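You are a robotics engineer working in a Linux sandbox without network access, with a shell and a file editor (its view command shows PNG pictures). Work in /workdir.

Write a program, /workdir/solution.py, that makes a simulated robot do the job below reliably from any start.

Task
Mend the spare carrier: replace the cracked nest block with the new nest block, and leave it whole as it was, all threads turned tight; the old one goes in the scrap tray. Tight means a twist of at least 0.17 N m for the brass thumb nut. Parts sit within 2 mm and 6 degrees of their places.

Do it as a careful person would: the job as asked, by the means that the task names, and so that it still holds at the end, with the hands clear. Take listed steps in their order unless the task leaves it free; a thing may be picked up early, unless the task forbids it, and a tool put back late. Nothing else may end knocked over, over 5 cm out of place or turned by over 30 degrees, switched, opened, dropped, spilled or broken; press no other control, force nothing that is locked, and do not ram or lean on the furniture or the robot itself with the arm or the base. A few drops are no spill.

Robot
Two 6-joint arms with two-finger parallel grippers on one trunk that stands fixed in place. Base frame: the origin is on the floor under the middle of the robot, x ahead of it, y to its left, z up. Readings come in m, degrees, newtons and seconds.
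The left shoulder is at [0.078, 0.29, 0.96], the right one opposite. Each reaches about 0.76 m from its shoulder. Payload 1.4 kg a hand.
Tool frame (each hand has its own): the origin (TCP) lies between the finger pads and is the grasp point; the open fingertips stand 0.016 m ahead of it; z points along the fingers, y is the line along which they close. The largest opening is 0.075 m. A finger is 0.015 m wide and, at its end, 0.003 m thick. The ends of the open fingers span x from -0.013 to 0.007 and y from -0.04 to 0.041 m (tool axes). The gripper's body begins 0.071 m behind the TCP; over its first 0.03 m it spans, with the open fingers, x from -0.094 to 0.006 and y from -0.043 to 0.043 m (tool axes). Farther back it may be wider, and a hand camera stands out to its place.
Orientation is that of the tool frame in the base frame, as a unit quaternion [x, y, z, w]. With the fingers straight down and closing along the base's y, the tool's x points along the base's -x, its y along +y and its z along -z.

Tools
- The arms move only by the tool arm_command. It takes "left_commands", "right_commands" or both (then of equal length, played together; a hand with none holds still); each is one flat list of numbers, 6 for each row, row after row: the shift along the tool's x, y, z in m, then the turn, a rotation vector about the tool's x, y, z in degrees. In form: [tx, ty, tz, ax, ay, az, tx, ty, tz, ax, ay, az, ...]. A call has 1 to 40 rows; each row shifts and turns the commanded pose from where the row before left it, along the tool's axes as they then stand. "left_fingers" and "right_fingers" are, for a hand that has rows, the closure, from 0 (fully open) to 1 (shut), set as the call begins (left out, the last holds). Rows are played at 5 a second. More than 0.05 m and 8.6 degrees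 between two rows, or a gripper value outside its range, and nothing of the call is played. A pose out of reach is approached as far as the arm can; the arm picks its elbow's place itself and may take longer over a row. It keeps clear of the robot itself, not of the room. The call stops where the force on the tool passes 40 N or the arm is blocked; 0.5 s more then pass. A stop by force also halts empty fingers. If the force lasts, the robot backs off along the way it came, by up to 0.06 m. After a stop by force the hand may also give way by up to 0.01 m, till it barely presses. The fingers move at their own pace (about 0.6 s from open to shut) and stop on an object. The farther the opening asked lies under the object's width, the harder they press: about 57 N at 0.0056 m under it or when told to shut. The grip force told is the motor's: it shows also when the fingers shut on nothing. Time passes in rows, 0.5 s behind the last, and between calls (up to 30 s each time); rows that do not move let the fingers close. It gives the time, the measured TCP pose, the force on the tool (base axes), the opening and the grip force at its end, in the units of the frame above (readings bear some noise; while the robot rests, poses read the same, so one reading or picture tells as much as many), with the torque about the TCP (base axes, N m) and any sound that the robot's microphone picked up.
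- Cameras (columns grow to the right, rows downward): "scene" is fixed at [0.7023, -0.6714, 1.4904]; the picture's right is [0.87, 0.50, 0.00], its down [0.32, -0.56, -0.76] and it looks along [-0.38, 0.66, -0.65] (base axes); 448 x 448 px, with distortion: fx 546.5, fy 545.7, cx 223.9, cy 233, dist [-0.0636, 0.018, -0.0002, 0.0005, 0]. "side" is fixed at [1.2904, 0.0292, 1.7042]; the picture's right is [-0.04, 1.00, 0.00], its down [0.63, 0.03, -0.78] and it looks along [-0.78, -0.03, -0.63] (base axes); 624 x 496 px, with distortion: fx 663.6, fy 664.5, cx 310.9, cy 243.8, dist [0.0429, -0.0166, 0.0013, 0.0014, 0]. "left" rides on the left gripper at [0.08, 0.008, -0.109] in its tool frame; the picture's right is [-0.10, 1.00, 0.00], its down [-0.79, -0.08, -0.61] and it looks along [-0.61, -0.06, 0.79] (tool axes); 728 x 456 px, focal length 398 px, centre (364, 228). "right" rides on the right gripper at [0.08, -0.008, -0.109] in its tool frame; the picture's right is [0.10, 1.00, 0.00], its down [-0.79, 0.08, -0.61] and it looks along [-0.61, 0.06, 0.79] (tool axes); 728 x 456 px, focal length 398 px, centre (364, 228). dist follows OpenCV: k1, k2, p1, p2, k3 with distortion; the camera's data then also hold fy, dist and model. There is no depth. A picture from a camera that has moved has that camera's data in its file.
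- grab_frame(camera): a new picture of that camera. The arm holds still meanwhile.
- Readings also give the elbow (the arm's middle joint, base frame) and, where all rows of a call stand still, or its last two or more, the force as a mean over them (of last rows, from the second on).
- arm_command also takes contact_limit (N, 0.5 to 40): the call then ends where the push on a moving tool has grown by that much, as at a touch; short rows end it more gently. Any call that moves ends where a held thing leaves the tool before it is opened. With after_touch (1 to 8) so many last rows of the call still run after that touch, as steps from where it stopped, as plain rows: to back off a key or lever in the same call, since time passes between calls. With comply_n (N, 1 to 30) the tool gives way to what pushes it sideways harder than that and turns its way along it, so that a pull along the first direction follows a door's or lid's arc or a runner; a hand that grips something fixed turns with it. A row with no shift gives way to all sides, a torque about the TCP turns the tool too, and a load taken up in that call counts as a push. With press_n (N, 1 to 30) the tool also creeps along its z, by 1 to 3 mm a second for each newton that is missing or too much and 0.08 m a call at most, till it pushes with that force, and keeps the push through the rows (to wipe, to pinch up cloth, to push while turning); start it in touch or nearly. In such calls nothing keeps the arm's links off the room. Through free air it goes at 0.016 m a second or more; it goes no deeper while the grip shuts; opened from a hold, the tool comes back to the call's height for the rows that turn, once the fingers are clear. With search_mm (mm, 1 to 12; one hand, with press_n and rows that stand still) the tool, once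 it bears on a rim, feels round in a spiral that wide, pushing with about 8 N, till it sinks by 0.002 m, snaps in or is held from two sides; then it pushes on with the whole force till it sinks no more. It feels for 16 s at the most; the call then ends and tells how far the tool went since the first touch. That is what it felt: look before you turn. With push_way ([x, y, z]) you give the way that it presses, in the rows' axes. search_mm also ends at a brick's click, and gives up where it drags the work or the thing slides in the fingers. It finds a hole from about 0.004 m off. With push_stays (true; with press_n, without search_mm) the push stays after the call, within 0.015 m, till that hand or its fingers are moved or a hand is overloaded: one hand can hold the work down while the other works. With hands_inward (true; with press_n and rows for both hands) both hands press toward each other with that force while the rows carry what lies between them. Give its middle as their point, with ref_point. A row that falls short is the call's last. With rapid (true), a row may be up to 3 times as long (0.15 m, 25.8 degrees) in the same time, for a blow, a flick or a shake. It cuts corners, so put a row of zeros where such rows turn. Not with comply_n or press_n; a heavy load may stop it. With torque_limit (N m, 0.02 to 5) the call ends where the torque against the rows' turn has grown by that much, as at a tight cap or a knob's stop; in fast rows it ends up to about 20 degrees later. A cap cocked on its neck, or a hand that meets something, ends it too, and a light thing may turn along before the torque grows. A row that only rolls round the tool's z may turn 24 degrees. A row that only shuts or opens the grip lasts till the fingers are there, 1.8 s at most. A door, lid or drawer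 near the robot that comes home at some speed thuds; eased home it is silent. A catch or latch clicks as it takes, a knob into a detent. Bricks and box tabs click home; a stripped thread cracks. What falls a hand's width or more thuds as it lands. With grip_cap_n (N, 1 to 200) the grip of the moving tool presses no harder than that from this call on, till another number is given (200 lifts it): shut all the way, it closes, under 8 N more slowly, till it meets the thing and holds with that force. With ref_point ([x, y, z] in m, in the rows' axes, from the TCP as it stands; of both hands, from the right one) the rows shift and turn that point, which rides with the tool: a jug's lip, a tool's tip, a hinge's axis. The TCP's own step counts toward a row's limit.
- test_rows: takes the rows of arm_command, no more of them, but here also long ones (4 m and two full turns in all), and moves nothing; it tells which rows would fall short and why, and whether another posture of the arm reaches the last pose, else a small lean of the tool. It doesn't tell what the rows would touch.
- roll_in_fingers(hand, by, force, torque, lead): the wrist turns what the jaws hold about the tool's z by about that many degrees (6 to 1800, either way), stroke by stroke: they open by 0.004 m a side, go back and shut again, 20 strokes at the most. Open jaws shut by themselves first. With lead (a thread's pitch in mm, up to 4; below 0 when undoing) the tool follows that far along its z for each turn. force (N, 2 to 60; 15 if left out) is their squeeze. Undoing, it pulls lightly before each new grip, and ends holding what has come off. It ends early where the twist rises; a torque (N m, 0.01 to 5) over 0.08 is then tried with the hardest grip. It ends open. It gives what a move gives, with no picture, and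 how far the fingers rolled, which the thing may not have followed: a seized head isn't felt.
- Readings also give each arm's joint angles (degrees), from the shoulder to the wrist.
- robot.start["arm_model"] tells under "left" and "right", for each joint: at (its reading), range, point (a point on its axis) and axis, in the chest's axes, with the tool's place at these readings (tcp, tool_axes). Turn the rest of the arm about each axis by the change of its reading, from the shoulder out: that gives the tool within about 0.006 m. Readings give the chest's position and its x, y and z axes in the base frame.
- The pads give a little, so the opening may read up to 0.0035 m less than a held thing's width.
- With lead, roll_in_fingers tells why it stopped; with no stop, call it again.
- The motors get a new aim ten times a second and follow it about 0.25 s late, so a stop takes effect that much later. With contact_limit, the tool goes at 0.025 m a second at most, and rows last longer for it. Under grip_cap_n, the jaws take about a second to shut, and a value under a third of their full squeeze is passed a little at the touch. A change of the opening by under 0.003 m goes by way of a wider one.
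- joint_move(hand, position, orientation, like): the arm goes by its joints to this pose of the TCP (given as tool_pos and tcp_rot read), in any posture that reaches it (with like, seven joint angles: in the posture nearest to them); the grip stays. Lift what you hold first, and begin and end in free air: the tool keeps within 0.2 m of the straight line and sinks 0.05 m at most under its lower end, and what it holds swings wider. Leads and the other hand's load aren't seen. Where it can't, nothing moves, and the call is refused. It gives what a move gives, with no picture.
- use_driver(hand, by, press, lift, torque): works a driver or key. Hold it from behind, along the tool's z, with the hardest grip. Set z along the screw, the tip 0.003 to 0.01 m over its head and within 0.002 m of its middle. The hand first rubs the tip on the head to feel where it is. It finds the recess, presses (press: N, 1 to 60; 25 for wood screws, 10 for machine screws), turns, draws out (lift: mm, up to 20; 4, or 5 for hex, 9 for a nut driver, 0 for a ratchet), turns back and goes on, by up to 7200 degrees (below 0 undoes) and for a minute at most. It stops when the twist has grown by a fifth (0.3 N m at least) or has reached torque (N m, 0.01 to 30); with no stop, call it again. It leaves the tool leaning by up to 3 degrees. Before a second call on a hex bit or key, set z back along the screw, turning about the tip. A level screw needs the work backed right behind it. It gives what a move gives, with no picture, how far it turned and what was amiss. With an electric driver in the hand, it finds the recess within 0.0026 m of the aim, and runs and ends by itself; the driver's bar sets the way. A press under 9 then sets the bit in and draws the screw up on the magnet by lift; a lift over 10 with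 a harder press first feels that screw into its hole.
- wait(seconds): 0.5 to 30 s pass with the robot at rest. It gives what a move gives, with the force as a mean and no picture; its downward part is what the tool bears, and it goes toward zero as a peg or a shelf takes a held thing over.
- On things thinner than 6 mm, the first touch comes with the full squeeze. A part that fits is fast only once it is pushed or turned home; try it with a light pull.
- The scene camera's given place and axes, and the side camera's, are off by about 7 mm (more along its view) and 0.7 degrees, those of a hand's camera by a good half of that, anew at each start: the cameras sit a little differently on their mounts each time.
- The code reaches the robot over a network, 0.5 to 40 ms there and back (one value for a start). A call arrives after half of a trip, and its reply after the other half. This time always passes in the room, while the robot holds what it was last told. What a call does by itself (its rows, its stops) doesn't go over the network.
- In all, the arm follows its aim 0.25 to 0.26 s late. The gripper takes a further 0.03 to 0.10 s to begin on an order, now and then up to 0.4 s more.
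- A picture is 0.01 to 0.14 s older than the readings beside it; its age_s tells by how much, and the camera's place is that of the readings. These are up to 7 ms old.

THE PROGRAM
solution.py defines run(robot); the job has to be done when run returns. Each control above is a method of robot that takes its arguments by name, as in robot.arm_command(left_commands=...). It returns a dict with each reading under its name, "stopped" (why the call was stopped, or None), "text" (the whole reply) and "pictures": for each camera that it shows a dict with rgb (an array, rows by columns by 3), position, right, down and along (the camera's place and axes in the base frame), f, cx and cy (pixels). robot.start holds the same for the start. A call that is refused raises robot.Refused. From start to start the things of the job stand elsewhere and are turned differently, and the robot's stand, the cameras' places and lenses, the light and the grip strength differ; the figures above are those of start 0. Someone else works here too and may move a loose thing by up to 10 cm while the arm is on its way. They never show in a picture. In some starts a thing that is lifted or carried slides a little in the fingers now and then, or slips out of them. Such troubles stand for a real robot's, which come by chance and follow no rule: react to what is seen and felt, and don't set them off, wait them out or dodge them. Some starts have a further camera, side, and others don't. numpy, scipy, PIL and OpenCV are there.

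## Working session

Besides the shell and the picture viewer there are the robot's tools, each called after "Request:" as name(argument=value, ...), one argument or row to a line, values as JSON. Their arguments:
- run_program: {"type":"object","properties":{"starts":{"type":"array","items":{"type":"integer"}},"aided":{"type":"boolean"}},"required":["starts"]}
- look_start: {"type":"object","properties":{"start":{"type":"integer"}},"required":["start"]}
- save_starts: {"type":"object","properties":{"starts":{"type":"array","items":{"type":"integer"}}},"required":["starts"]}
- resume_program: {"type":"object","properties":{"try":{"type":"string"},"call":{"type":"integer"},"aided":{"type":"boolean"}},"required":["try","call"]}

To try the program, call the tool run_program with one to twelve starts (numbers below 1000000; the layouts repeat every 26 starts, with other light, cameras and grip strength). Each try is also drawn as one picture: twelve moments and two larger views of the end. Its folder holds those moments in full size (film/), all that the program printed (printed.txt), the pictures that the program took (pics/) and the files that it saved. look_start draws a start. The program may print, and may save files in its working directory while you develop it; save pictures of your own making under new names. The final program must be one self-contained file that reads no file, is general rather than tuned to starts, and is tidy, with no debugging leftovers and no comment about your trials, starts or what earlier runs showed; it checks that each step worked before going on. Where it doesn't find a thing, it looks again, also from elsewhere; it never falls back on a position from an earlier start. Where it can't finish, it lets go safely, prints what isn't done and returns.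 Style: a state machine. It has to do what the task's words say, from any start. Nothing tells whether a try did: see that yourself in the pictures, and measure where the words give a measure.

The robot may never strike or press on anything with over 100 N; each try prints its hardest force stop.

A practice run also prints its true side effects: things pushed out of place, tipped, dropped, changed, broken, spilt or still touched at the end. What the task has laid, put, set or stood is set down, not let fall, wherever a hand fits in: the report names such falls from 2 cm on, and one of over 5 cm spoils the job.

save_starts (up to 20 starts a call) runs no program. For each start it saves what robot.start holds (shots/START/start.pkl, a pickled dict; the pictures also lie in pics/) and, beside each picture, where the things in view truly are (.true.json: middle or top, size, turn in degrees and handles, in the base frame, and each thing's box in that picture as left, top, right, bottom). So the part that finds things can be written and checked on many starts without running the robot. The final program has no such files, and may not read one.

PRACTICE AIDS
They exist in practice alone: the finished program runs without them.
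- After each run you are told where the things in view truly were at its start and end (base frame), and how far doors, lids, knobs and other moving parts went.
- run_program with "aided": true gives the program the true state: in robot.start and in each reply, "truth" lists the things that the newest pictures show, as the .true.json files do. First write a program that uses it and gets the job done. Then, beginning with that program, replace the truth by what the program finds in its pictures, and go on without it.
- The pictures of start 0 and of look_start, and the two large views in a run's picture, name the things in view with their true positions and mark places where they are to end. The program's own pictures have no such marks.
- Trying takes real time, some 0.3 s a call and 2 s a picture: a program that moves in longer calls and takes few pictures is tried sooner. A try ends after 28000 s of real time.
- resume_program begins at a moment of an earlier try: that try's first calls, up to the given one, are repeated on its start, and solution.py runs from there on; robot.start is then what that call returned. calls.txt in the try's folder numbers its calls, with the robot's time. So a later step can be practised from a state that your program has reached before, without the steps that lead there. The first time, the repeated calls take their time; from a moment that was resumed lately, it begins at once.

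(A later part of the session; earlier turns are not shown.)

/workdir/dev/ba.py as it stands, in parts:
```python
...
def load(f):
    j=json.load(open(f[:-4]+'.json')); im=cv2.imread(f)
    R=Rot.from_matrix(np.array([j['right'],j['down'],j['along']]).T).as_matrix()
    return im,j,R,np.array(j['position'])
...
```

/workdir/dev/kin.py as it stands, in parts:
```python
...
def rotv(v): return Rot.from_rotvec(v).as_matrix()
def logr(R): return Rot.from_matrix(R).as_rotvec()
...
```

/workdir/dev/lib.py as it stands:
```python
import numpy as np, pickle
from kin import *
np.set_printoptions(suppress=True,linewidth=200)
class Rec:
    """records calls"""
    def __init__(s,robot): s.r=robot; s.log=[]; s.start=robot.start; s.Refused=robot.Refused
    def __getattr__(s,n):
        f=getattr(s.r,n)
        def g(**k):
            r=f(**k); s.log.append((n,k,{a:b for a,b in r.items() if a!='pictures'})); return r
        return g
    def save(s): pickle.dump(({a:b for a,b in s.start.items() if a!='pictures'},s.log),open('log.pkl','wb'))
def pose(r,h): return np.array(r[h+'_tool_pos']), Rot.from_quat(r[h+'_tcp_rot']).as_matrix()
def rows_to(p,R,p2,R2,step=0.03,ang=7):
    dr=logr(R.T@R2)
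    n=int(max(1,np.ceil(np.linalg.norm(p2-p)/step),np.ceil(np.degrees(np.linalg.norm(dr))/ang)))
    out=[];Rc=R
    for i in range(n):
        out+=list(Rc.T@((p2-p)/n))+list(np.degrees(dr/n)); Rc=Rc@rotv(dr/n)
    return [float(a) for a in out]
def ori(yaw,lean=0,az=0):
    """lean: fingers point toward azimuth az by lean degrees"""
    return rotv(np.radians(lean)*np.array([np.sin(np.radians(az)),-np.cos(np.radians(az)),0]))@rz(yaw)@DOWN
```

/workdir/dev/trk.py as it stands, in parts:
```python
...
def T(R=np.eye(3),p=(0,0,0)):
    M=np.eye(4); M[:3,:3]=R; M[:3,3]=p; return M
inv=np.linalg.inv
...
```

```bash
cd /workdir; cat $(ls -d runs/* | tail -1)/printed.txt
```

```text
0 cart   7.2/ 9.3  1.4/ 5.1  0.6/ 1.0  0.4/ 0.8  1.4/-1.8  2.8/-1.9  3.4/-3.7  1.1/-0.9  1.3/-0.9 [0.2 0.5 0.1]
0 joint  1.3/-3.9  0.2/-0.9  1.2/-0.8  0.5/-0.7  1.3/-0.7  0.6/-0.9  0.6/-0.7  0.3/-0.4  0.5/-0.3 [ 0.3  0.1 -0. ]
0 pulse  5.4/-5.0  3.3/-0.6  2.1/-0.7  1.7/-0.7  1.1/-0.6  1.1/-0.6  1.0/-0.6  1.0/-0.6  1.0/-0.6 [ 0.2 -0.1  0.3]
1 cart   2.8/-0.8  2.3/-0.7  1.9/ 1.1  2.1/ 1.2  0.9/ 1.7  2.0/ 3.8  2.0/ 3.4  3.6/ 3.2  0.7/ 0.2 [-0.3 -0.2 -0. ]
1 joint  4.4/ 0.0  0.4/-0.2  0.7/-0.1  0.6/-0.1  0.8/-0.1  0.5/-0.1  0.3/-0.1  0.4/-0.1  0.5/-0.1 [ 0.1 -0.2 -0.1]
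1 pulse  2.3/-4.1  1.0/-1.6  0.6/-1.6  1.1/ 1.3  1.1/ 1.2  0.9/ 1.1  0.9/ 1.1  1.0/ 1.1  1.0/-0.4 [-0.   0.  -0.3]
2 cart   4.4/-0.2  0.8/ 0.1  3.0/-0.1  1.7/ 2.1  0.9/ 2.9  0.9/ 2.1  1.0/ 1.8  0.8/ 0.2  0.8/ 0.2 [0.1 0.2 0.1]
2 joint  5.2/-0.3  1.2/-0.2  1.1/-0.3  1.1/-0.3  0.9/-0.3  0.3/-0.3  0.3/-0.3  0.2/-0.3  0.4/-0.3 [-0.3  0.1  0.4]
2 pulse  1.8/-3.6  0.4/-1.5  0.5/-0.6  0.5/-0.6  0.5/-0.6  0.5/-0.6  0.4/-0.6  0.4/-0.6  0.4/-0.5 [-0.2 -0.  -0.3]
3 cart   1.6/-7.9  1.8/-5.1  0.7/-1.4  1.3/-0.4  1.2/-0.2  0.7/ 1.1  0.8/ 3.2  1.0/ 3.2  2.3/ 3.1 [-0.1 -0.6  0. ]
3 joint  8.7/-0.2  3.3/ 5.2  1.5/ 0.1  0.3/ 0.3  0.4/ 0.2  0.5/ 0.3  0.5/ 0.3  0.5/ 0.3  0.5/ 0.3 [ 0.  -0.4  0.2]
3 pulse  3.0/-1.3  0.8/ 0.0  1.0/ 0.1  0.9/ 0.2  0.9/ 0.2  0.9/ 0.1  0.1/ 0.3  0.3/ 0.3  0.0/ 0.3 [-0.  -0.5  0. ]
4 cart   2.4/-8.7  1.8/-2.0  2.4/-1.2  1.4/-0.9  0.7/ 0.1  0.8/ 0.9  0.7/ 0.9  0.7/ 1.0  0.6/ 0.9 [ 0.   0.2 -0.2]
4 joint  1.5/-7.9  0.8/ 2.8  1.0/ 2.8  1.9/ 1.6  1.5/ 1.1  1.5/ 1.1  2.7/-2.7  2.1/ 1.8  0.3/ 0.2 [-0.2 -0.2 -0.4]
4 pulse  2.6/-1.8  1.4/ 0.5  0.4/ 0.6  0.4/ 0.6  0.4/ 0.6  0.5/ 0.6  0.5/ 0.6  0.5/ 0.6  0.5/ 0.6 [-0.1 -0.1 -0.4]
5 cart   3.8/-0.6  1.7/-0.4  2.4/-0.2  1.0/ 0.8  0.1/ 2.2  0.3/ 2.4  1.6/ 2.2  1.4/ 2.2  1.2/ 2.1 [-0.2 -0.  -0.2]
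5 joint  3.4/-7.3  2.4/ 3.6  0.5/ 2.2  0.7/ 2.0  0.9/-0.3  0.5/-0.5  0.7/-0.4  0.7/-0.6  0.7/-0.6 [-0.  -0.1 -0.2]
5 pulse  2.6/-2.2  1.1/ 0.8  1.0/ 0.7  1.1/ 0.7  1.0/ 0.8  1.0/ 0.8  1.0/ 0.8  1.0/ 0.8  1.0/ 0.8 [-0.2 -0.3 -0.4]
```

```bash
cd /workdir; cat > dev/err2.py <<'E'
from trk import *
from scipy.optimize import least_squares
P=pickle.load(open('dev/poses6b.pkl','rb')); st,log=pickle.load(open('runs/006_start1/log.pkl','rb')); cmds=pickle.load(open('runs/006_start1/cmds.pkl','rb'))
X=pickle.load(open('dev/X.pkl','rb'))['left']@T(rotv(np.radians([-.43,.23,-.64])),np.array([2.81,.22,11.53])/1e3)
k=Kin(st,'left'); C=T(p=(0.368,0.06,0.822)); D=[]
for (i,cp,cR),f in zip(cmds,sorted(P)):
    r=log[i][2]; p,R=pose(r,'left'); Tt=C@inv(P[f])@inv(X); q=np.radians(np.array(r['left_joint angles'])[J]); D.append((q,T(R,p),Tt))
    print(np.degrees(q).round(0),((Tt[:3,3]-p)*1e3).round(1),np.degrees(logr(Tt[:3,:3]@R.T)).round(1))
def res(x,n):
    out=[]
    for q,Tr,Tt in D:
        d=k.fk(q)[2]@x[:6]
        M=T(rotv(d[3:])@Tr[:3,:3],Tr[:3,3]+d[:3]+(x[12:15] if n>1 else 0))@(T(rotv(x[6:9]),x[9:12]) if n>0 else np.eye(4))
        out+=list((M[:3,3]-Tt[:3,3])*1e3)+list(np.degrees(logr(M[:3,:3]@Tt[:3,:3].T))*2)
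    return np.r_[out,x*20]
for n in (0,1,2):
    s=least_squares(res,np.zeros(15),args=(n,)); print(np.degrees(s.x[:9]).round(2),(s.x[9:]*1e3).round(1),np.sqrt((s.fun[:-15].reshape(-1,6)**2).mean(0)).round(2))
E
python3 dev/err2.py
```

```text
[34. 36. 63. 81. 90. 33.] [ 2.   1.5 -0.9] [ 1.5 -1.1 -2.3]
[36. 32. 80. 70. 90. 36.] [ 2.5  1.9 -2. ] [ 1.4 -0.9 -2.4]
[34. 36. 77. 68. 90. 35.] [ 1.1  0.5 -1. ] [ 1.6 -1.  -2.4]
[32. 48. 59. 84. 84. 32.] [ 2.1 -0.2 -2. ] [ 0.9 -1.2 -2.6]
[38. 26. 93. 51. 98. 37.] [ 1.6  1.7 -1.1] [ 1.8 -0.6 -2. ]
[37. 37. 74. 68. 91.  8.] [ 2.  -0.1 -0.7] [ 1.5 -1.1 -2.4]
[ 40.  37.  73.  69.  90. -19.] [ 3.8  1.  -0.3] [ 1.5 -1.1 -2.2]
[ 42.  36.  78.  67.  90. -46.] [ 4.   0.  -0.6] [ 1.6 -1.1 -2.2]
[ 42.  35.  67.  79.  90. -47.] [ 3.8 -0.9 -0.4] [ 1.6 -1.1 -2.2]
[ 46.  46.  63.  81. 100. -43.] [ 4.9 -2.  -0.1] [ 1.2 -0.9 -2.4]
[ 36.  24.  95.  50.  75. -52.] [ 2.6 -0.4 -1.3] [ 1.9 -1.8 -2.1]
[ 47.  44.  64.  71.  89. -43.] [ 3.1 -1.2 -0.6] [ 1.4 -1.3 -2.5]
[ 37.  30.  91.  61.  90. -52.] [ 3.1 -0.6 -0. ] [ 1.5 -0.9 -2.4]
[ 44.  29.  86.  64.  90. -75.] [ 3.9 -1.3  0.3] [ 1.4 -1.2 -2.1]
[ 44.  28.  90.  63.  90. -95.] [ 3.4 -1.5 -0.5] [ 1.4 -1.2 -2.2]
[ 40.  36.  74.  69.  90. -21.] [ 2.5 -1.3 -0.2] [ 1.3 -1.2 -2.6]
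[32. 34. 82. 66. 90. 61.] [-0.3 -0.1 -2.1] [ 1.4 -0.9 -2.7]
[32. 29. 89. 64. 90. 90.] [-1.1 -0.6 -2.1] [ 1.4 -1.  -2.6]
[ 32.  27.  92.  62.  90. 101.] [-0.9 -0.5 -2. ] [ 1.3 -1.  -2.5]
[25. 27. 95. 60. 90. 70.] [-0.8  0.1 -1.5] [ 1.4 -0.7 -2.5]
[28. 30. 88. 62. 90. 29.] [ 1.9  1.8 -0.4] [ 1.4 -0.8 -2.2]
[40. 43. 65. 71. 90. 39.] [ 1.9  1.  -1.7] [ 1.4 -1.2 -2.4]
[34. 37. 66. 76. 90. 35.] [ 0.9 -0.1 -1.6] [ 1.5 -0.9 -2.4]
[ 0.67  0.43 -0.47  0.04  1.74 -1.72  0.    0.    0.  ] [0. 0. 0. 0. 0. 0.] [0.84 0.81 0.5  0.39 0.27 0.31]
[ 0.69  0.5  -0.06 -0.53  1.77 -0.48  0.04  0.14  1.19] [ 0.4  1.2 -2.3  0.   0.   0. ] [0.7  0.77 0.52 0.29 0.3  0.3 ]
[ 0.72 -0.29  0.95 -0.67  1.77 -0.86  0.04  0.1   0.79] [ 0.3  0.9 -0.6  2.8 -2.   0.6] [0.53 0.66 0.54 0.28 0.3  0.3 ]
```

```bash
cd /workdir; ls; ls dev; ls runs; wc -l dev/*.py; cat solution.py
```

```text
dev
pics
runs
shots
solution.py
start0
X.pkl
__pycache__
ba.py
err1.py
err2.py
fing.py
fing2.py
geo1.py
geo2.py
grid.py
kin.py
lib.py
lst.py
m.png
mont.py
poses6.pkl
poses6b.pkl
t.py
trk.py
003_start0
004_start0
005_start1
006_start1
007_start4
008_start0
009_start2
   38 dev/ba.py
   24 dev/err1.py
   17 dev/err2.py
   19 dev/fing.py
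   54 dev/fing2.py
   25 dev/geo1.py
   47 dev/geo2.py
   15 dev/grid.py
   42 dev/kin.py
   23 dev/lib.py
    9 dev/lst.py
   14 dev/mont.py
   16 dev/t.py
   91 dev/trk.py
  434 total
import sys; sys.path.append('/workdir/dev')
from lib import *
def run(robot):
    robot=Rec(robot); r=robot.start; h='left'
    k=Kin(r,h); cp,cR=pose(r,h)
    def path(P,**kw):
        nonlocal cp,cR,r
        rows=[]
        for p,R in P: rows+=rows_to(cp,cR,p,R); cp,cR=p,R
        r=robot.arm_command(left_commands=rows,**kw); assert 'reach' not in r['text']
    def qnow(): return np.radians(np.array(r['left_joint angles'])[J])
    def err(p0,R0):
        p,R=pose(r,h); return np.r_[p0-p,logr(R0@R.T)]
    rs=np.random.RandomState(0)
    W=np.radians([.3,1.5,.6,.5,.6,.5])
    for t in range(6):
      p0=np.array([0.42,0.15,0.92])+rs.uniform(-1,1,3)*[.05,.06,.005]; R0=rz(rs.uniform(-90,30))@DOWN@rotv([0,np.radians(-10),0])
      for mode in ('cart','joint','pulse'):
        path([(p0+[0,0,.03]+rs.randn(3)*.01,R0),(p0,R0)]); out=[]
        lag=np.array([-W,W]); 
        for it in range(9):
            e=err(p0,R0); out.append('%4.1f/%4.1f'%(np.linalg.norm(e[:2])*1e3,e[2]*1e3))
            if it==8: break
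            if mode=='cart': path([(cp+.7*e[:3],rotv(.4*e[3:])@cR)]); continue
            q=k.ik(*pose(r,h),qnow()); qc=k.ik(cp,cR,q); Jm=k.fk(q)[2]
            wt=np.array([1,1,.7,.04,.04,.06]); A=Jm*wt[:,None]; b=e*wt
            act=np.ones(6,bool); small=np.radians([.08,.7,.2,.12,.12,.4])
            for _ in range(6):
                d=np.zeros(6); d[act]=np.linalg.lstsq(A[:,act],b,rcond=None)[0]
                ratio=np.where(act,np.abs(d)/small,9); j=ratio.argmin()
                if ratio[j]>=1: break
                act[j]=False; d[j]=0
            dirn=(d>0).astype(int); mid=lag.mean(0)
            new=np.where(act,q+d+lag[dirn,range(6)],q+np.clip(qc-q,mid-.5*W,mid+.5*W))
            if mode=='joint': path([k.fk(new)[:2]])
            else: path([k.fk(np.where(act,new+np.sign(d)*W*.5,new))[:2],k.fk(q+d+mid)[:2]])
            q2=k.ik(*pose(r,h),qnow())
            for j in range(6):
                if act[j]:
                    miss=q[j]+d[j]-q2[j]; lag[dirn[j],j]+=.5*np.clip(miss,-.008,.008)
        print(t,mode.ljust(5),' '.join(out),np.degrees(e[3:]).round(1))
    robot.save()
```

```bash
cd /workdir/dev; cat kin.py lib.py trk.py fing.py fing2.py
```

```text
import numpy as np
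from scipy.spatial.transform import Rotation as Rot
DOWN = Rot.from_quat([0,1,0,0]).as_matrix()
def rotv(v): return Rot.from_rotvec(v).as_matrix()
def logr(R): return Rot.from_matrix(R).as_rotvec()
def rz(d): return rotv([0,0,np.radians(d)])
J=[0,1,3,4,5,6]
class Kin:
    def __init__(s,start,hand):
        m=start['arm_model'][hand]; c=np.array(start['chest position'])
        s.q0=np.radians(np.array(m['at'])[J]); s.lim=np.radians(np.array(m['range'])[J])
        s.pt=np.array(m['point'])[J]+c; s.ax=np.array(m['axis'])[J]; s.ax/=np.linalg.norm(s.ax,axis=1)[:,None]
        s.p0=np.array(m['tcp'])+c; s.R0=Rot.from_matrix(np.array(m['tool_axes']).T).as_matrix()
    def fk(s,q):
        R=np.eye(3);t=np.zeros(3);P=[];A=[]
        for i in range(6):
            P.append(R@s.pt[i]+t);A.append(R@s.ax[i])
            Ri=rotv(s.ax[i]*(q[i]-s.q0[i])); t=t+R@(s.pt[i]-Ri@s.pt[i]); R=R@Ri
        p=R@s.p0+t; P=np.array(P);A=np.array(A)
        return p,R@s.R0,np.vstack([np.cross(A,p-P).T,A.T])
    def ik(s,p,R,q=None):
        if q is None:
            q=s.q0.copy(); q[1:5]=np.radians([45,60,75,90])
        q=q.copy()
        for it in range(60):
            pp,RR,Jm=s.fk(q); e=np.r_[p-pp,logr(R@RR.T)]
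            if np.abs(e).max()<1e-5: return q
            d=np.linalg.solve(Jm.T@Jm+1e-5*np.eye(6),Jm.T@e); d*=min(1,0.3/np.abs(d).max()); q+=d
        return None
if __name__=='__main__':
    import pickle
    st=pickle.load(open('/workdir/shots/0/start.pkl','rb')); k=Kin(st,'left')
    for tilt in (0,3,6,10,15,20,30):
        out=[]
        for z in (0.815,0.835,0.85,0.87,0.89,0.91,0.93,0.96,1.0):
            best=0
            for r in np.arange(0.3,0.75,0.004):
                q=k.ik(np.array([0.06+r,0.3,z]),rotv([0,-np.radians(tilt),0])@DOWN)
                if q is not None and (q>k.lim[:,0]).all() and (q<k.lim[:,1]).all(): best=r
                elif best: break
            out.append((z,round(float(best),3)))
        print(tilt,out)
import numpy as np, pickle
from kin import *
np.set_printoptions(suppress=True,linewidth=200)
class Rec:
    """records calls"""
    def __init__(s,robot): s.r=robot; s.log=[]; s.start=robot.start; s.Refused=robot.Refused
    def __getattr__(s,n):
        f=getattr(s.r,n)
        def g(**k):
            r=f(**k); s.log.append((n,k,{a:b for a,b in r.items() if a!='pictures'})); return r
        return g
    def save(s): pickle.dump(({a:b for a,b in s.start.items() if a!='pictures'},s.log),open('log.pkl','wb'))
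def pose(r,h): return np.array(r[h+'_tool_pos']), Rot.from_quat(r[h+'_tcp_rot']).as_matrix()
def rows_to(p,R,p2,R2,step=0.03,ang=7):
    dr=logr(R.T@R2)
    n=int(max(1,np.ceil(np.linalg.norm(p2-p)/step),np.ceil(np.degrees(np.linalg.norm(dr))/ang)))
    out=[];Rc=R
    for i in range(n):
        out+=list(Rc.T@((p2-p)/n))+list(np.degrees(dr/n)); Rc=Rc@rotv(dr/n)
    return [float(a) for a in out]
def ori(yaw,lean=0,az=0):
    """lean: fingers point toward azimuth az by lean degrees"""
    return rotv(np.radians(lean)*np.array([np.sin(np.radians(az)),-np.cos(np.radians(az)),0]))@rz(yaw)@DOWN
import sys; sys.path.append('/workdir/dev')
from lib import *
import cv2,json,glob
def T(R=np.eye(3),p=(0,0,0)):
    M=np.eye(4); M[:3,:3]=R; M[:3,3]=p; return M
inv=np.linalg.inv
def app(M,X): return np.asarray(X)@M[:3,:3].T+M[:3,3]
class View:
    def __init__(s,f):
        j=json.load(open(f[:-4]+'.json')); s.bgr=cv2.imread(f); s.j=j
        s.pose=T(Rot.from_matrix(np.array([j['right'],j['down'],j['along']]).T).as_matrix(),j['position'])
        s.f=j['f']; s.c=np.array([j['cx'],j['cy']])
        s.lab=cv2.GaussianBlur(cv2.cvtColor(s.bgr.astype(np.float32)/255,cv2.COLOR_BGR2Lab),(0,0),0.7)
        s.free=np.ones(s.lab.shape[:2],bool)
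    def px(s,X): return X[...,:2]/X[...,2:]*s.f+s.c
class Shape:
    def __init__(s): s.P=[];s.T=[];s.B=[];s.boxes=[];s.cyl=[];s.tag=[];s.cur=''
    def line(s,a,b,bright=(0,0,0),step=2.5,trim=0.8):
        a=np.array(a,float);b=np.array(b,float);L=np.linalg.norm(b-a);t=(b-a)/L
        n=max(2,int(round(L/step)))
        for u in np.linspace(trim,L-trim,n): s.P.append(a+t*u);s.T.append(t);s.B.append(bright);s.tag.append(s.cur)
    def rect(s,x0,x1,y0,y1,z,bright=0,step=2.5):
        s.line((x0,y0,z),(x0,y1,z),(bright,0,0),step);s.line((x1,y0,z),(x1,y1,z),(-bright,0,0),step)
        s.line((x0,y0,z),(x1,y0,z),(0,bright,0),step);s.line((x0,y1,z),(x1,y1,z),(0,-bright,0),step)
    def circle(s,x,y,z,r,bright=0,n=20):
        for a in np.arange(n)*2*np.pi/n:
            u=np.array([np.cos(a),np.sin(a),0]); s.P.append([x,y,z]+r*u);s.T.append([-u[1],u[0],0]);s.B.append(-bright*u);s.tag.append(s.cur)
    def box(s,x0,x1,y0,y1,z0,z1): s.boxes.append([(x0,y0,z0),(x1,y1,z1)])
    def done(s):
        s.P=np.array(s.P,float).reshape(-1,3)/1000;s.T=np.array(s.T,float);s.B=np.array(s.B,float);s.boxes=np.array(s.boxes,float).reshape(-1,2,3)/1000;s.cyl=np.array(s.cyl,float).reshape(-1,5)/1000;s.tag=np.array(s.tag); return s
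    def hides(s,X,eye):
        d=eye-X; L=np.linalg.norm(d,axis=1,keepdims=True); d=d/L; d[np.abs(d)<1e-9]=1e-9
        out=np.zeros(len(X),bool); e=2e-4
        for lo,hi in s.boxes:
            a=(lo+e-X)/d;b=(hi-e-X)/d
            t0=np.minimum(a,b).max(1);t1=np.maximum(a,b).min(1); out|=(t1>t0)&(t1>0)
        for x,y,z0,z1,r in s.cyl:
            o=X[:,:2]-(x,y);A=(d[:,:2]**2).sum(1);Bq=(o*d[:,:2]).sum(1);D=Bq**2-A*((o**2).sum(1)-(r-e)**2)
            q=np.sqrt(np.maximum(D,0));a=(z0+e-X[:,2])/d[:,2];b=(z1-e-X[:,2])/d[:,2]
            t0=np.maximum((-Bq-q)/A,np.minimum(a,b));t1=np.minimum((-Bq+q)/A,np.maximum(a,b)); out|=(D>0)&(t1>t0)&(t1>0)
        return out
def visible(v,sh,M,others=(),m=3):
    X=app(M,sh.P); uv=v.px(X); H,W=v.free.shape
    ok=(X[:,2]>0.02)&(uv[:,0]>m)&(uv[:,0]<W-1-m)&(uv[:,1]>m)&(uv[:,1]<H-1-m)
    i=np.round(uv[ok]).astype(int); ok[ok]=v.free[i[:,1],i[:,0]]
    for s2,M2 in [(sh,M),*others]:
        Mi=inv(M2); ok&=~s2.hides(app(Mi,X),Mi[:3,3])
    return ok
def measure(v,sh,M,ok,R):
    X=app(M,sh.P[ok]); uv=v.px(X); t=v.px(X+1e-4*sh.T[ok]@M[:3,:3].T)-uv; t/=np.linalg.norm(t,axis=1,keepdims=True)+1e-12
    n=np.c_[-t[:,1],t[:,0]]; pol=np.sign(((v.px(X+1e-4*sh.B[ok]@M[:3,:3].T)-uv)*n).sum(1))
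    k=np.arange(-R-1,R+1.01,0.5); prof=0
    for o in (-1.5,0,1.5):
        g=(uv[:,None]+k[None,:,None]*n[:,None]+o*t[:,None]).astype(np.float32)
        prof=prof+cv2.remap(v.lab,g[...,0],g[...,1],cv2.INTER_LINEAR,borderMode=cv2.BORDER_REPLICATE)/3
    d=prof[:,2:]-prof[:,:-2]; k=k[1:-1]; s=np.linalg.norm(d,axis=2)
    s[(d[...,0]*pol[:,None])<0]=0
    peak=(s[:,1:-1]>=s[:,:-2])&(s[:,1:-1]>s[:,2:])&(s[:,1:-1]>1.0)
    sc=np.where(peak,s[:,1:-1]/(s[:,1:-1]+4)*np.exp(-0.5*(k[1:-1]/(0.8*R))**2),0)
    b=sc.argmax(1)+1; i=np.arange(len(b)); a0,a1,a2=s[i,b-1],s[i,b],s[i,b+1]
    off=k[b]+0.5*np.clip(0.5*(a0-a2)/np.minimum(a0-2*a1+a2,-1e-6),-.5,.5)
    w=np.where(sc.max(1)>0,a1/(a1+4),0)
    return uv+off[:,None]*n,n,w,off
def fit(v,sh,M,radii=(12,8,5,3,2,2),others=()):
    for R in radii:
        ok=visible(v,sh,M,others); tgt,n,w,_=measure(v,sh,M,ok,R)
        for it in range(6):
            X=app(M,sh.P[ok]); r=((tgt-v.px(X))*n).sum(1)
            g=v.f/X[:,2:]*np.c_[n,-(n*X[:,:2]).sum(1)/X[:,2]]
            c=X.mean(0); Jm=np.c_[np.cross(X-c,g),g]
            sc=max(0.5,R*0.5*0.7**it); ww=w/(1+(r/sc)**2)**2
            x=np.linalg.solve(Jm.T@(Jm*ww[:,None])+np.diag([30]*3+[3e3]*3),Jm.T@(ww*r))
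            Rr=rotv(x[:3]); M=T(Rr,c-Rr@c+x[3:])@M
    return M,float(((np.abs(r)<0.8)*(w>0.25)).mean()),int(ok.sum())
def draw(v,sh,M,others=(),s=2,im=None):
    if im is None: im=cv2.resize(v.bgr,None,fx=s,fy=s,interpolation=cv2.INTER_CUBIC)
    ok=visible(v,sh,M,others)
    for p in v.px(app(M,sh.P[ok])): cv2.circle(im,tuple(np.round(((p+.5)*s-.5)*16).astype(int).tolist()),14,(0,255,0),-1,cv2.LINE_AA,4)
    return im
def rectify(v,M,z,x0,x1,y0,y1,res=0.1,grid=5):
    gx=np.arange(x0,x1,res);gy=np.arange(y0,y1,res)
    X=np.stack([*np.meshgrid(gx,gy,indexing='ij'),np.full((len(gx),len(gy)),z)],-1)/1000
    uv=v.px(app(M,X)).astype(np.float32); o=cv2.remap(v.bgr,uv[...,0],uv[...,1],cv2.INTER_CUBIC)
    for x in np.arange(np.ceil(x0/grid)*grid,x1,grid):
        k=int(round((x-x0)/res)); o[k,::6]=(0,255,0); cv2.putText(o,'%g'%x,(0,k),0,.35,(0,255,255))
    for y in np.arange(np.ceil(y0/grid)*grid,y1,grid):
        k=int(round((y-y0)/res)); o[::6,k]=(0,255,0); cv2.putText(o,'%g'%y,(k,10),0,.35,(0,255,255))
    return o
def fingermask(v):
    m=np.ones(v.free.shape,np.uint8)
    cv2.fillPoly(m,[np.array([(232,170),(262,175),(280,205),(280,456),(0,456),(0,385)]),np.array([(460,155),(490,155),(728,370),(728,456),(345,456),(345,385),(475,370),(455,200)])],0); v.free=m>0
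from trk import *
from scipy.optimize import least_squares
class SV(View):
    def __init__(s,p):
        s.bgr=p['rgb'][...,::-1].copy(); s.pose=T(Rot.from_matrix(np.array([p['right'],p['down'],p['along']]).T).as_matrix(),p['position'])
        s.f=p['f']; s.c=np.array([p['cx'],p['cy']])
        s.lab=cv2.GaussianBlur(cv2.cvtColor(s.bgr.astype(np.float32)/255,cv2.COLOR_BGR2Lab),(0,0),0.7); s.free=np.ones(s.lab.shape[:2],bool)
if __name__=='__main__':
    X={}
    for h in ('left','right'):
        L=[]
        for s in range(40):
            d=pickle.load(open(f'shots/{s}/start.pkl','rb')); v=SV(d['pictures'][h]); p,R=pose(d,h); L.append(inv(T(R,p))@v.pose)
        L=np.array(L); print(h,L.mean(0).round(4),L.std(0).max(), set(round(pickle.load(open(f'shots/{s}/start.pkl','rb'))['pictures'][h]['f'],1) for s in range(40))); X[h]=T(Rot.from_matrix(L[:,:3,:3]).mean().as_matrix(),L[:,:3,3].mean(0))
        print(np.degrees(logr(X[h][:3,:3])))
    pickle.dump(X,open('dev/X.pkl','wb'))
    v=SV(pickle.load(open('shots/2/start.pkl','rb'))['pictures']['left'])
    for a,b in [((261.5,179.2),(462.3,160.8)),((218,236),(502.7,200)),((268,198),(460.4,182.7)),((266,328),(479,328)),((170,266),(559,241))]:
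        s=least_squares(lambda x:np.r_[v.px(app(inv(X['left']),x[:3]*[1,-1,1]+[0,x[3],0]))-a,v.px(app(inv(X['left']),x[:3]+[0,x[3],0]))-b],[0,.04,0,0]); print((s.x*1e3).round(1))
from fing import *
X=pickle.load(open('dev/X.pkl','rb'))
G={'ax': 6.06, 'az': 15.31, 'ay': 2.78, 'kx': 6.89, 'ky': 7.08, 'kz': -12.6, 'ex': 5.78, 'ey': 21.9, 'bx': -7.99, 'bz': 14.04, 'fx': -45.3, 'fy': 1.7, 'iy': -0.15}
def fingers(g,op):
    s=Shape()
    def ln(a,b,n,sg,tag):
        a=np.array(a,float)+[0,op*500,0];b=np.array(b,float)+[0,op*500,0];a[1]*=sg;b[1]*=sg;t=(b-a)/np.linalg.norm(b-a)
        for u in (np.arange(n)+.5)/n: s.P.append(a+(b-a)*u);s.T.append(t);s.B.append((0,0,0));s.tag.append(tag)
    for sg in (-1,1):
        A=(g['ax'],g['iy'],g['az']);A2=(g['ax'],g['ay'],g['az']);K=(g['kx'],g['ky'],g['kz']);E=(g['ex'],g['ey'],-45);B=(g['bx'],g['iy'],g['bz']);F=(g['fx'],g['fy'],-30)
        ln(np.add(A,(0,.4,0)),np.subtract(A2,(0,.4,0)),3,sg,'tip');ln(A2,K,14,sg,'o1');ln(K,E,16,sg,'o2');ln(A,B,5,sg,'end');ln(B,F,20,sg,'in')
    return s.done()
if __name__=='__main__':
    groups=[]
    for s in range(40):
        d=pickle.load(open(f'shots/{s}/start.pkl','rb'))
        for h in ('left','right'):
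            g=[(SV(d['pictures'][h]),0.0751)]
            if s==1 and h=='left': g+=[(View('runs/006_start1/pics/%03d_left.png'%n),o) for n,o in ((80,.0531),(84,.0299),(87,.0151))]*4
            groups.append([h,g,np.zeros(6)])
    def Mof(h,x): return inv(X[h]@T(rotv(x[:3]),x[3:]))
    keys=list(G); prior=np.diag([1/np.radians(.3)**2]*3+[1/.003**2]*3)*0.5
    # coarse start
    for gr in groups:
        h,g,x=gr; v=g[0][0]; sh=fingers(G,.0751); best=0
        gm=np.linalg.norm(np.stack([cv2.Sobel(v.lab,-1,1,0),cv2.Sobel(v.lab,-1,0,1)],-1),axis=(2,3))/8; gm=cv2.GaussianBlur(gm/(gm+2),(0,0),1.5)
        for dz in np.arange(-.014,.0141,.0015):
            uv=v.px(app(Mof(h,np.r_[0,0,0,0,0,dz]),sh.P)); dep=app(Mof(h,np.zeros(6)),sh.P)[:,2]
            for dx in np.arange(-.008,.0081,.0007):
                for dy in np.arange(-.008,.0081,.0007):
                    u=np.round(uv-np.array([dx,dy])*398/dep[:,None]).astype(int); sc=gm[u[:,1],u[:,0]].mean()
                    if sc>best: best=sc; gr[2]=np.r_[0,0,0,dx,dy,dz]
    for R in (6,5,4,4,4,3,3,3,2,2,2,2,2,2):
        n_=len(keys);H=np.eye(n_)*0.3;bb=np.zeros(n_);keep=[];allr=[];tags=[]
        cache={}
        for gr in groups:
            h,g,x=gr;AA=prior.copy();Ar=-prior@x;AB=np.zeros((6,n_))
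            for v,op in g:
                if op not in cache:
                    sh=fingers(G,op); cache[op]=sh,np.stack([(fingers({**G,k:G[k]+0.01},op).P-sh.P)/0.01 for k in keys],-1)
                sh,dP=cache[op];M=Mof(h,x);ok=np.ones(len(sh.P),bool)
                tgt,n,w,r=measure(v,sh,M,ok,R);Xc=app(M,sh.P)
                gg=v.f/Xc[:,2:]*np.c_[n,-(n*Xc[:,:2]).sum(1)/Xc[:,2]];A=-np.c_[np.cross(Xc,gg),gg];B=np.einsum('ni,nik->nk',gg@M[:3,:3],dP)
                ww=w/(1+(r/(R/2.))**2)**2
                AA+=A.T@(A*ww[:,None]);Ar+=A.T@(ww*r);AB+=A.T@(B*ww[:,None]);H+=B.T@(B*ww[:,None]);bb+=B.T@(ww*r);allr+=list(np.where(w>.25,r,9));tags+=list(sh.tag)
            H-=AB.T@np.linalg.solve(AA,AB);bb-=AB.T@np.linalg.solve(AA,Ar);keep.append((AA,Ar,AB))
        d=np.linalg.solve(H,bb)
        for k,x in zip(keys,d): G[k]+=x
        for gr,(AA,Ar,AB) in zip(groups,keep): gr[2]=gr[2]+np.linalg.solve(AA,Ar-AB@d)
    print({k:round(float(x),2) for k,x in G.items()}); allr=np.array(allr);tags=np.array(tags)
    print({str(t):round(float((np.abs(allr[tags==t])<0.6).mean()),2) for t in set(tags)})
    xs=np.array([g[2] for g in groups])*([57.3]*3+[1e3]*3); print(xs[0::2].mean(0).round(2),xs[1::2].mean(0).round(2),xs.std(0).round(2),np.abs(xs).max(0).round(2)); print(xs[:6].round(2))
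    h,g,x=groups[2]; ims=[draw(v,fingers(G,op),Mof(h,x))[280:760,250:1200] for v,op in g[:4]]
    cv2.imwrite('dev/m.png',np.vstack([np.hstack(ims[:2]),np.hstack(ims[2:])]))
```

```bash
cd /workdir/dev; cat geo2.py grid.py lst.py; ls ../runs/006_start1/pics | head -50; python3 lst.py 2>/dev/null | head -40
```

```text
from trk import *
class FS(Shape):
    def line(s,a,b,bright=(0,0,0),step=2.5,trim=0.8):
        a=np.array(a,float);b=np.array(b,float);L=np.linalg.norm(b-a);t=(b-a)/L
        for u in np.linspace(trim,L-trim,8): s.P.append(a+t*u);s.T.append(t);s.B.append(bright);s.tag.append(s.cur)
G=dict(pl=80,pz=-0.5,d=66,dr=6,dz=0.3,lx0=-71,lx1=-57.5,ly=32.5,nz=36,nr=12,nh=3.5,sr=2.2,sz=34,sx=10,sy0=26,sy1=78,stz=22,lg0=11,lg1=14.5,lgy0=66,lgy1=78,lgz=15,
       fx=20,fy=37,fz=10,by=22,bz=23,rx=16,ry=22,rz=28,ix=13.5,iy=19,px=7,py=12,pz2=23.2,hx=12,hy=30,hr=3.3,pr=1.6,pinz=8)
def carrier(g):
    globals().update({'_'+k:v for k,v in g.items()})
    s=FS(); s.cur='plate'; s.rect(-_pl,_pl,-_pl,_pl,_pz,-1,4); s.box(-79,79,-79,79,-16,-1)
    s.cur='dot'
    for a in (-1,1):
        for b in (-1,1): s.circle(_d*a,_d*b,_dz,_dr,1)
    s.cur='label'; s.rect(_lx0,_lx1,-_ly,_ly,0.1,1)
    for b in (-1,1):
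        s.cur='nut'; s.circle(0,52*b,_nz,_nr,0,30); s.cyl.append((0,52*b,22,35.3,12)); s.cur='nuth'; s.circle(0,52*b,36,_nh,-1,12)
        s.cur='stud'; s.circle(0,52*b,_sz,_sr,1,10)
        s.cur='strap'; s.rect(-_sx,_sx,*sorted((b*_sy0,b*_sy1)),_stz); s.box(-10,10,52*b-26,52*b+26,10,21.5)
        s.cur='lug'
        for a in (-1,1): s.rect(*sorted((a*_lg0,a*_lg1)),*sorted((b*_lgy0,b*_lgy1)),_lgz)
        s.box(-14,14,72*b-6,72*b+6,0,10)
        s.cur='hole'; s.circle(-b*_hx,b*_hy,_fz,_hr,-1,12); s.cur='pin'; s.circle(-b*_hx,b*_hy,_pinz,_pr,1,10)
    s.cur='flange'; s.rect(-_fx,_fx,-_fy,_fy,_fz); s.box(-20,20,-37,37,0,9.5); s.box(-20,20,-22,22,9,22); 
    s.cur='foot'; s.rect(-_fx,_fx,-_fy,_fy,0,1)
    s.cur='body'; s.rect(-_fx,_fx,-_by,_by,_bz)
    s.cur='rim'; s.rect(-_rx,_rx,-_ry,_ry,_rz); s.rect(-_ix,_ix,-_iy,_iy,_rz)
    for b in (-1,1): s.box(*sorted((b*13.5,b*16)),-22,22,22,27.5); s.box(-16,16,*sorted((b*19,b*22)),22,27.5)
    s.cur='pad'; s.rect(-_px,_px,-_py,_py,_pz2,-1)
    return s.done()
P=pickle.load(open('dev/poses6.pkl','rb')); V={f:View(f) for f in P}
for v in V.values(): fingermask(v)
keys=list(G)
for R in (4,3,3,2,2,2):
    sh=carrier(G); dP=np.stack([(carrier({**G,k:G[k]+0.01}).P-sh.P)/0.01 for k in keys],-1)
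    n_=len(keys); H=np.eye(n_)*0.5; bb=np.zeros(n_); allr=[];tags=[]
    for f,v in V.items():
        P[f]=M=fit(v,sh,P[f],(R,))[0]
        ok=visible(v,sh,M); tgt,n,w,r=measure(v,sh,M,ok,R); X=app(M,sh.P[ok])
        g=v.f/X[:,2:]*np.c_[n,-(n*X[:,:2]).sum(1)/X[:,2]]; A=np.c_[np.cross(X,g),g]; B=np.einsum('ni,nik->nk',g@M[:3,:3],dP[ok])
        ww=w/(1+(r/(R/2.5))**2)**2; AA=A.T@(A*ww[:,None]); AB=A.T@(B*ww[:,None])
        H+=B.T@(B*ww[:,None])-AB.T@np.linalg.solve(AA,AB); bb+=B.T@(ww*r)-AB.T@np.linalg.solve(AA,A.T@(ww*r)); allr+=list(np.where(w>.25,r,9));tags+=list(sh.tag[ok])
    d=np.linalg.solve(H,bb)
    for k,x in zip(keys,d): G[k]+=x
print({k:round(float(x),2) for k,x in G.items()})
allr=np.array(allr);tags=np.array(tags)
print({str(t):round(float((np.abs(allr[tags==t])<0.6).mean()),2) for t in set(tags)})
pickle.dump(P,open('dev/poses6b.pkl','wb'))
import sys,cv2,numpy as np,os
# grid.py ncols scale [crop x0,y0,x1,y1 | -] files...
n=int(sys.argv[1]); sc=float(sys.argv[2]); crop=sys.argv[3]
ims=[]
for f in sys.argv[4:]:
    im=cv2.imread(f)
    if crop!='-':
        x0,y0,x1,y1=map(int,crop.split(',')); im=im[y0:y1,x0:x1]
    im=cv2.resize(im,None,fx=sc,fy=sc,interpolation=cv2.INTER_CUBIC if sc>1 else cv2.INTER_AREA)
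    cv2.putText(im,os.path.basename(f)[:-4],(5,16),0,0.5,(0,255,255),1); ims.append(im)
H=max(i.shape[0] for i in ims);W=max(i.shape[1] for i in ims)
rows=(len(ims)+n-1)//n
M=np.zeros((rows*H,n*W,3),np.uint8)
for k,i in enumerate(ims): M[k//n*H:k//n*H+i.shape[0],k%n*W:k%n*W+i.shape[1]]=i
cv2.imwrite('/workdir/dev/m.png',M)
import json,pickle,glob
for s in range(40):
    d=pickle.load(open(f'shots/{s}/start.pkl','rb'))
    T={}
    for f in glob.glob(f'shots/{s}/pics/*.true.json'):
        for t in json.load(open(f))['things']:
            if 'centre' in t: T[t['name']]=t
    f=lambda n:(T[n]['centre'],T[n]['yaw'])
    print(s, len(d['pictures']), 'L',[round(a,2) for a in d['left_tool_pos']],'R',[round(a,2) for a in d['right_tool_pos']], 'car',*f('cracked nest block'),'new',*f('new nest block'),'tray',*f('spare part tray'),'scrap',*f('scrap tray'))
000_left.json
000_left.png
000_right.json
000_right.png
000_scene.json
000_scene.png
000_side.json
000_side.png
005_left.json
005_left.png
008_left.json
008_left.png
011_left.json
011_left.png
014_left.json
014_left.png
018_left.json
018_left.png
021_left.json
021_left.png
024_left.json
024_left.png
028_left.json
028_left.png
031_left.json
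031_left.png
034_left.json
034_left.png
037_left.json
037_left.png
041_left.json
041_left.png
044_left.json
044_left.png
047_left.json
047_left.png
050_left.json
050_left.png
054_left.json
054_left.png
057_left.json
057_left.png
061_left.json
061_left.png
064_left.json
064_left.png
067_left.json
067_left.png
071_left.json
071_left.png
```

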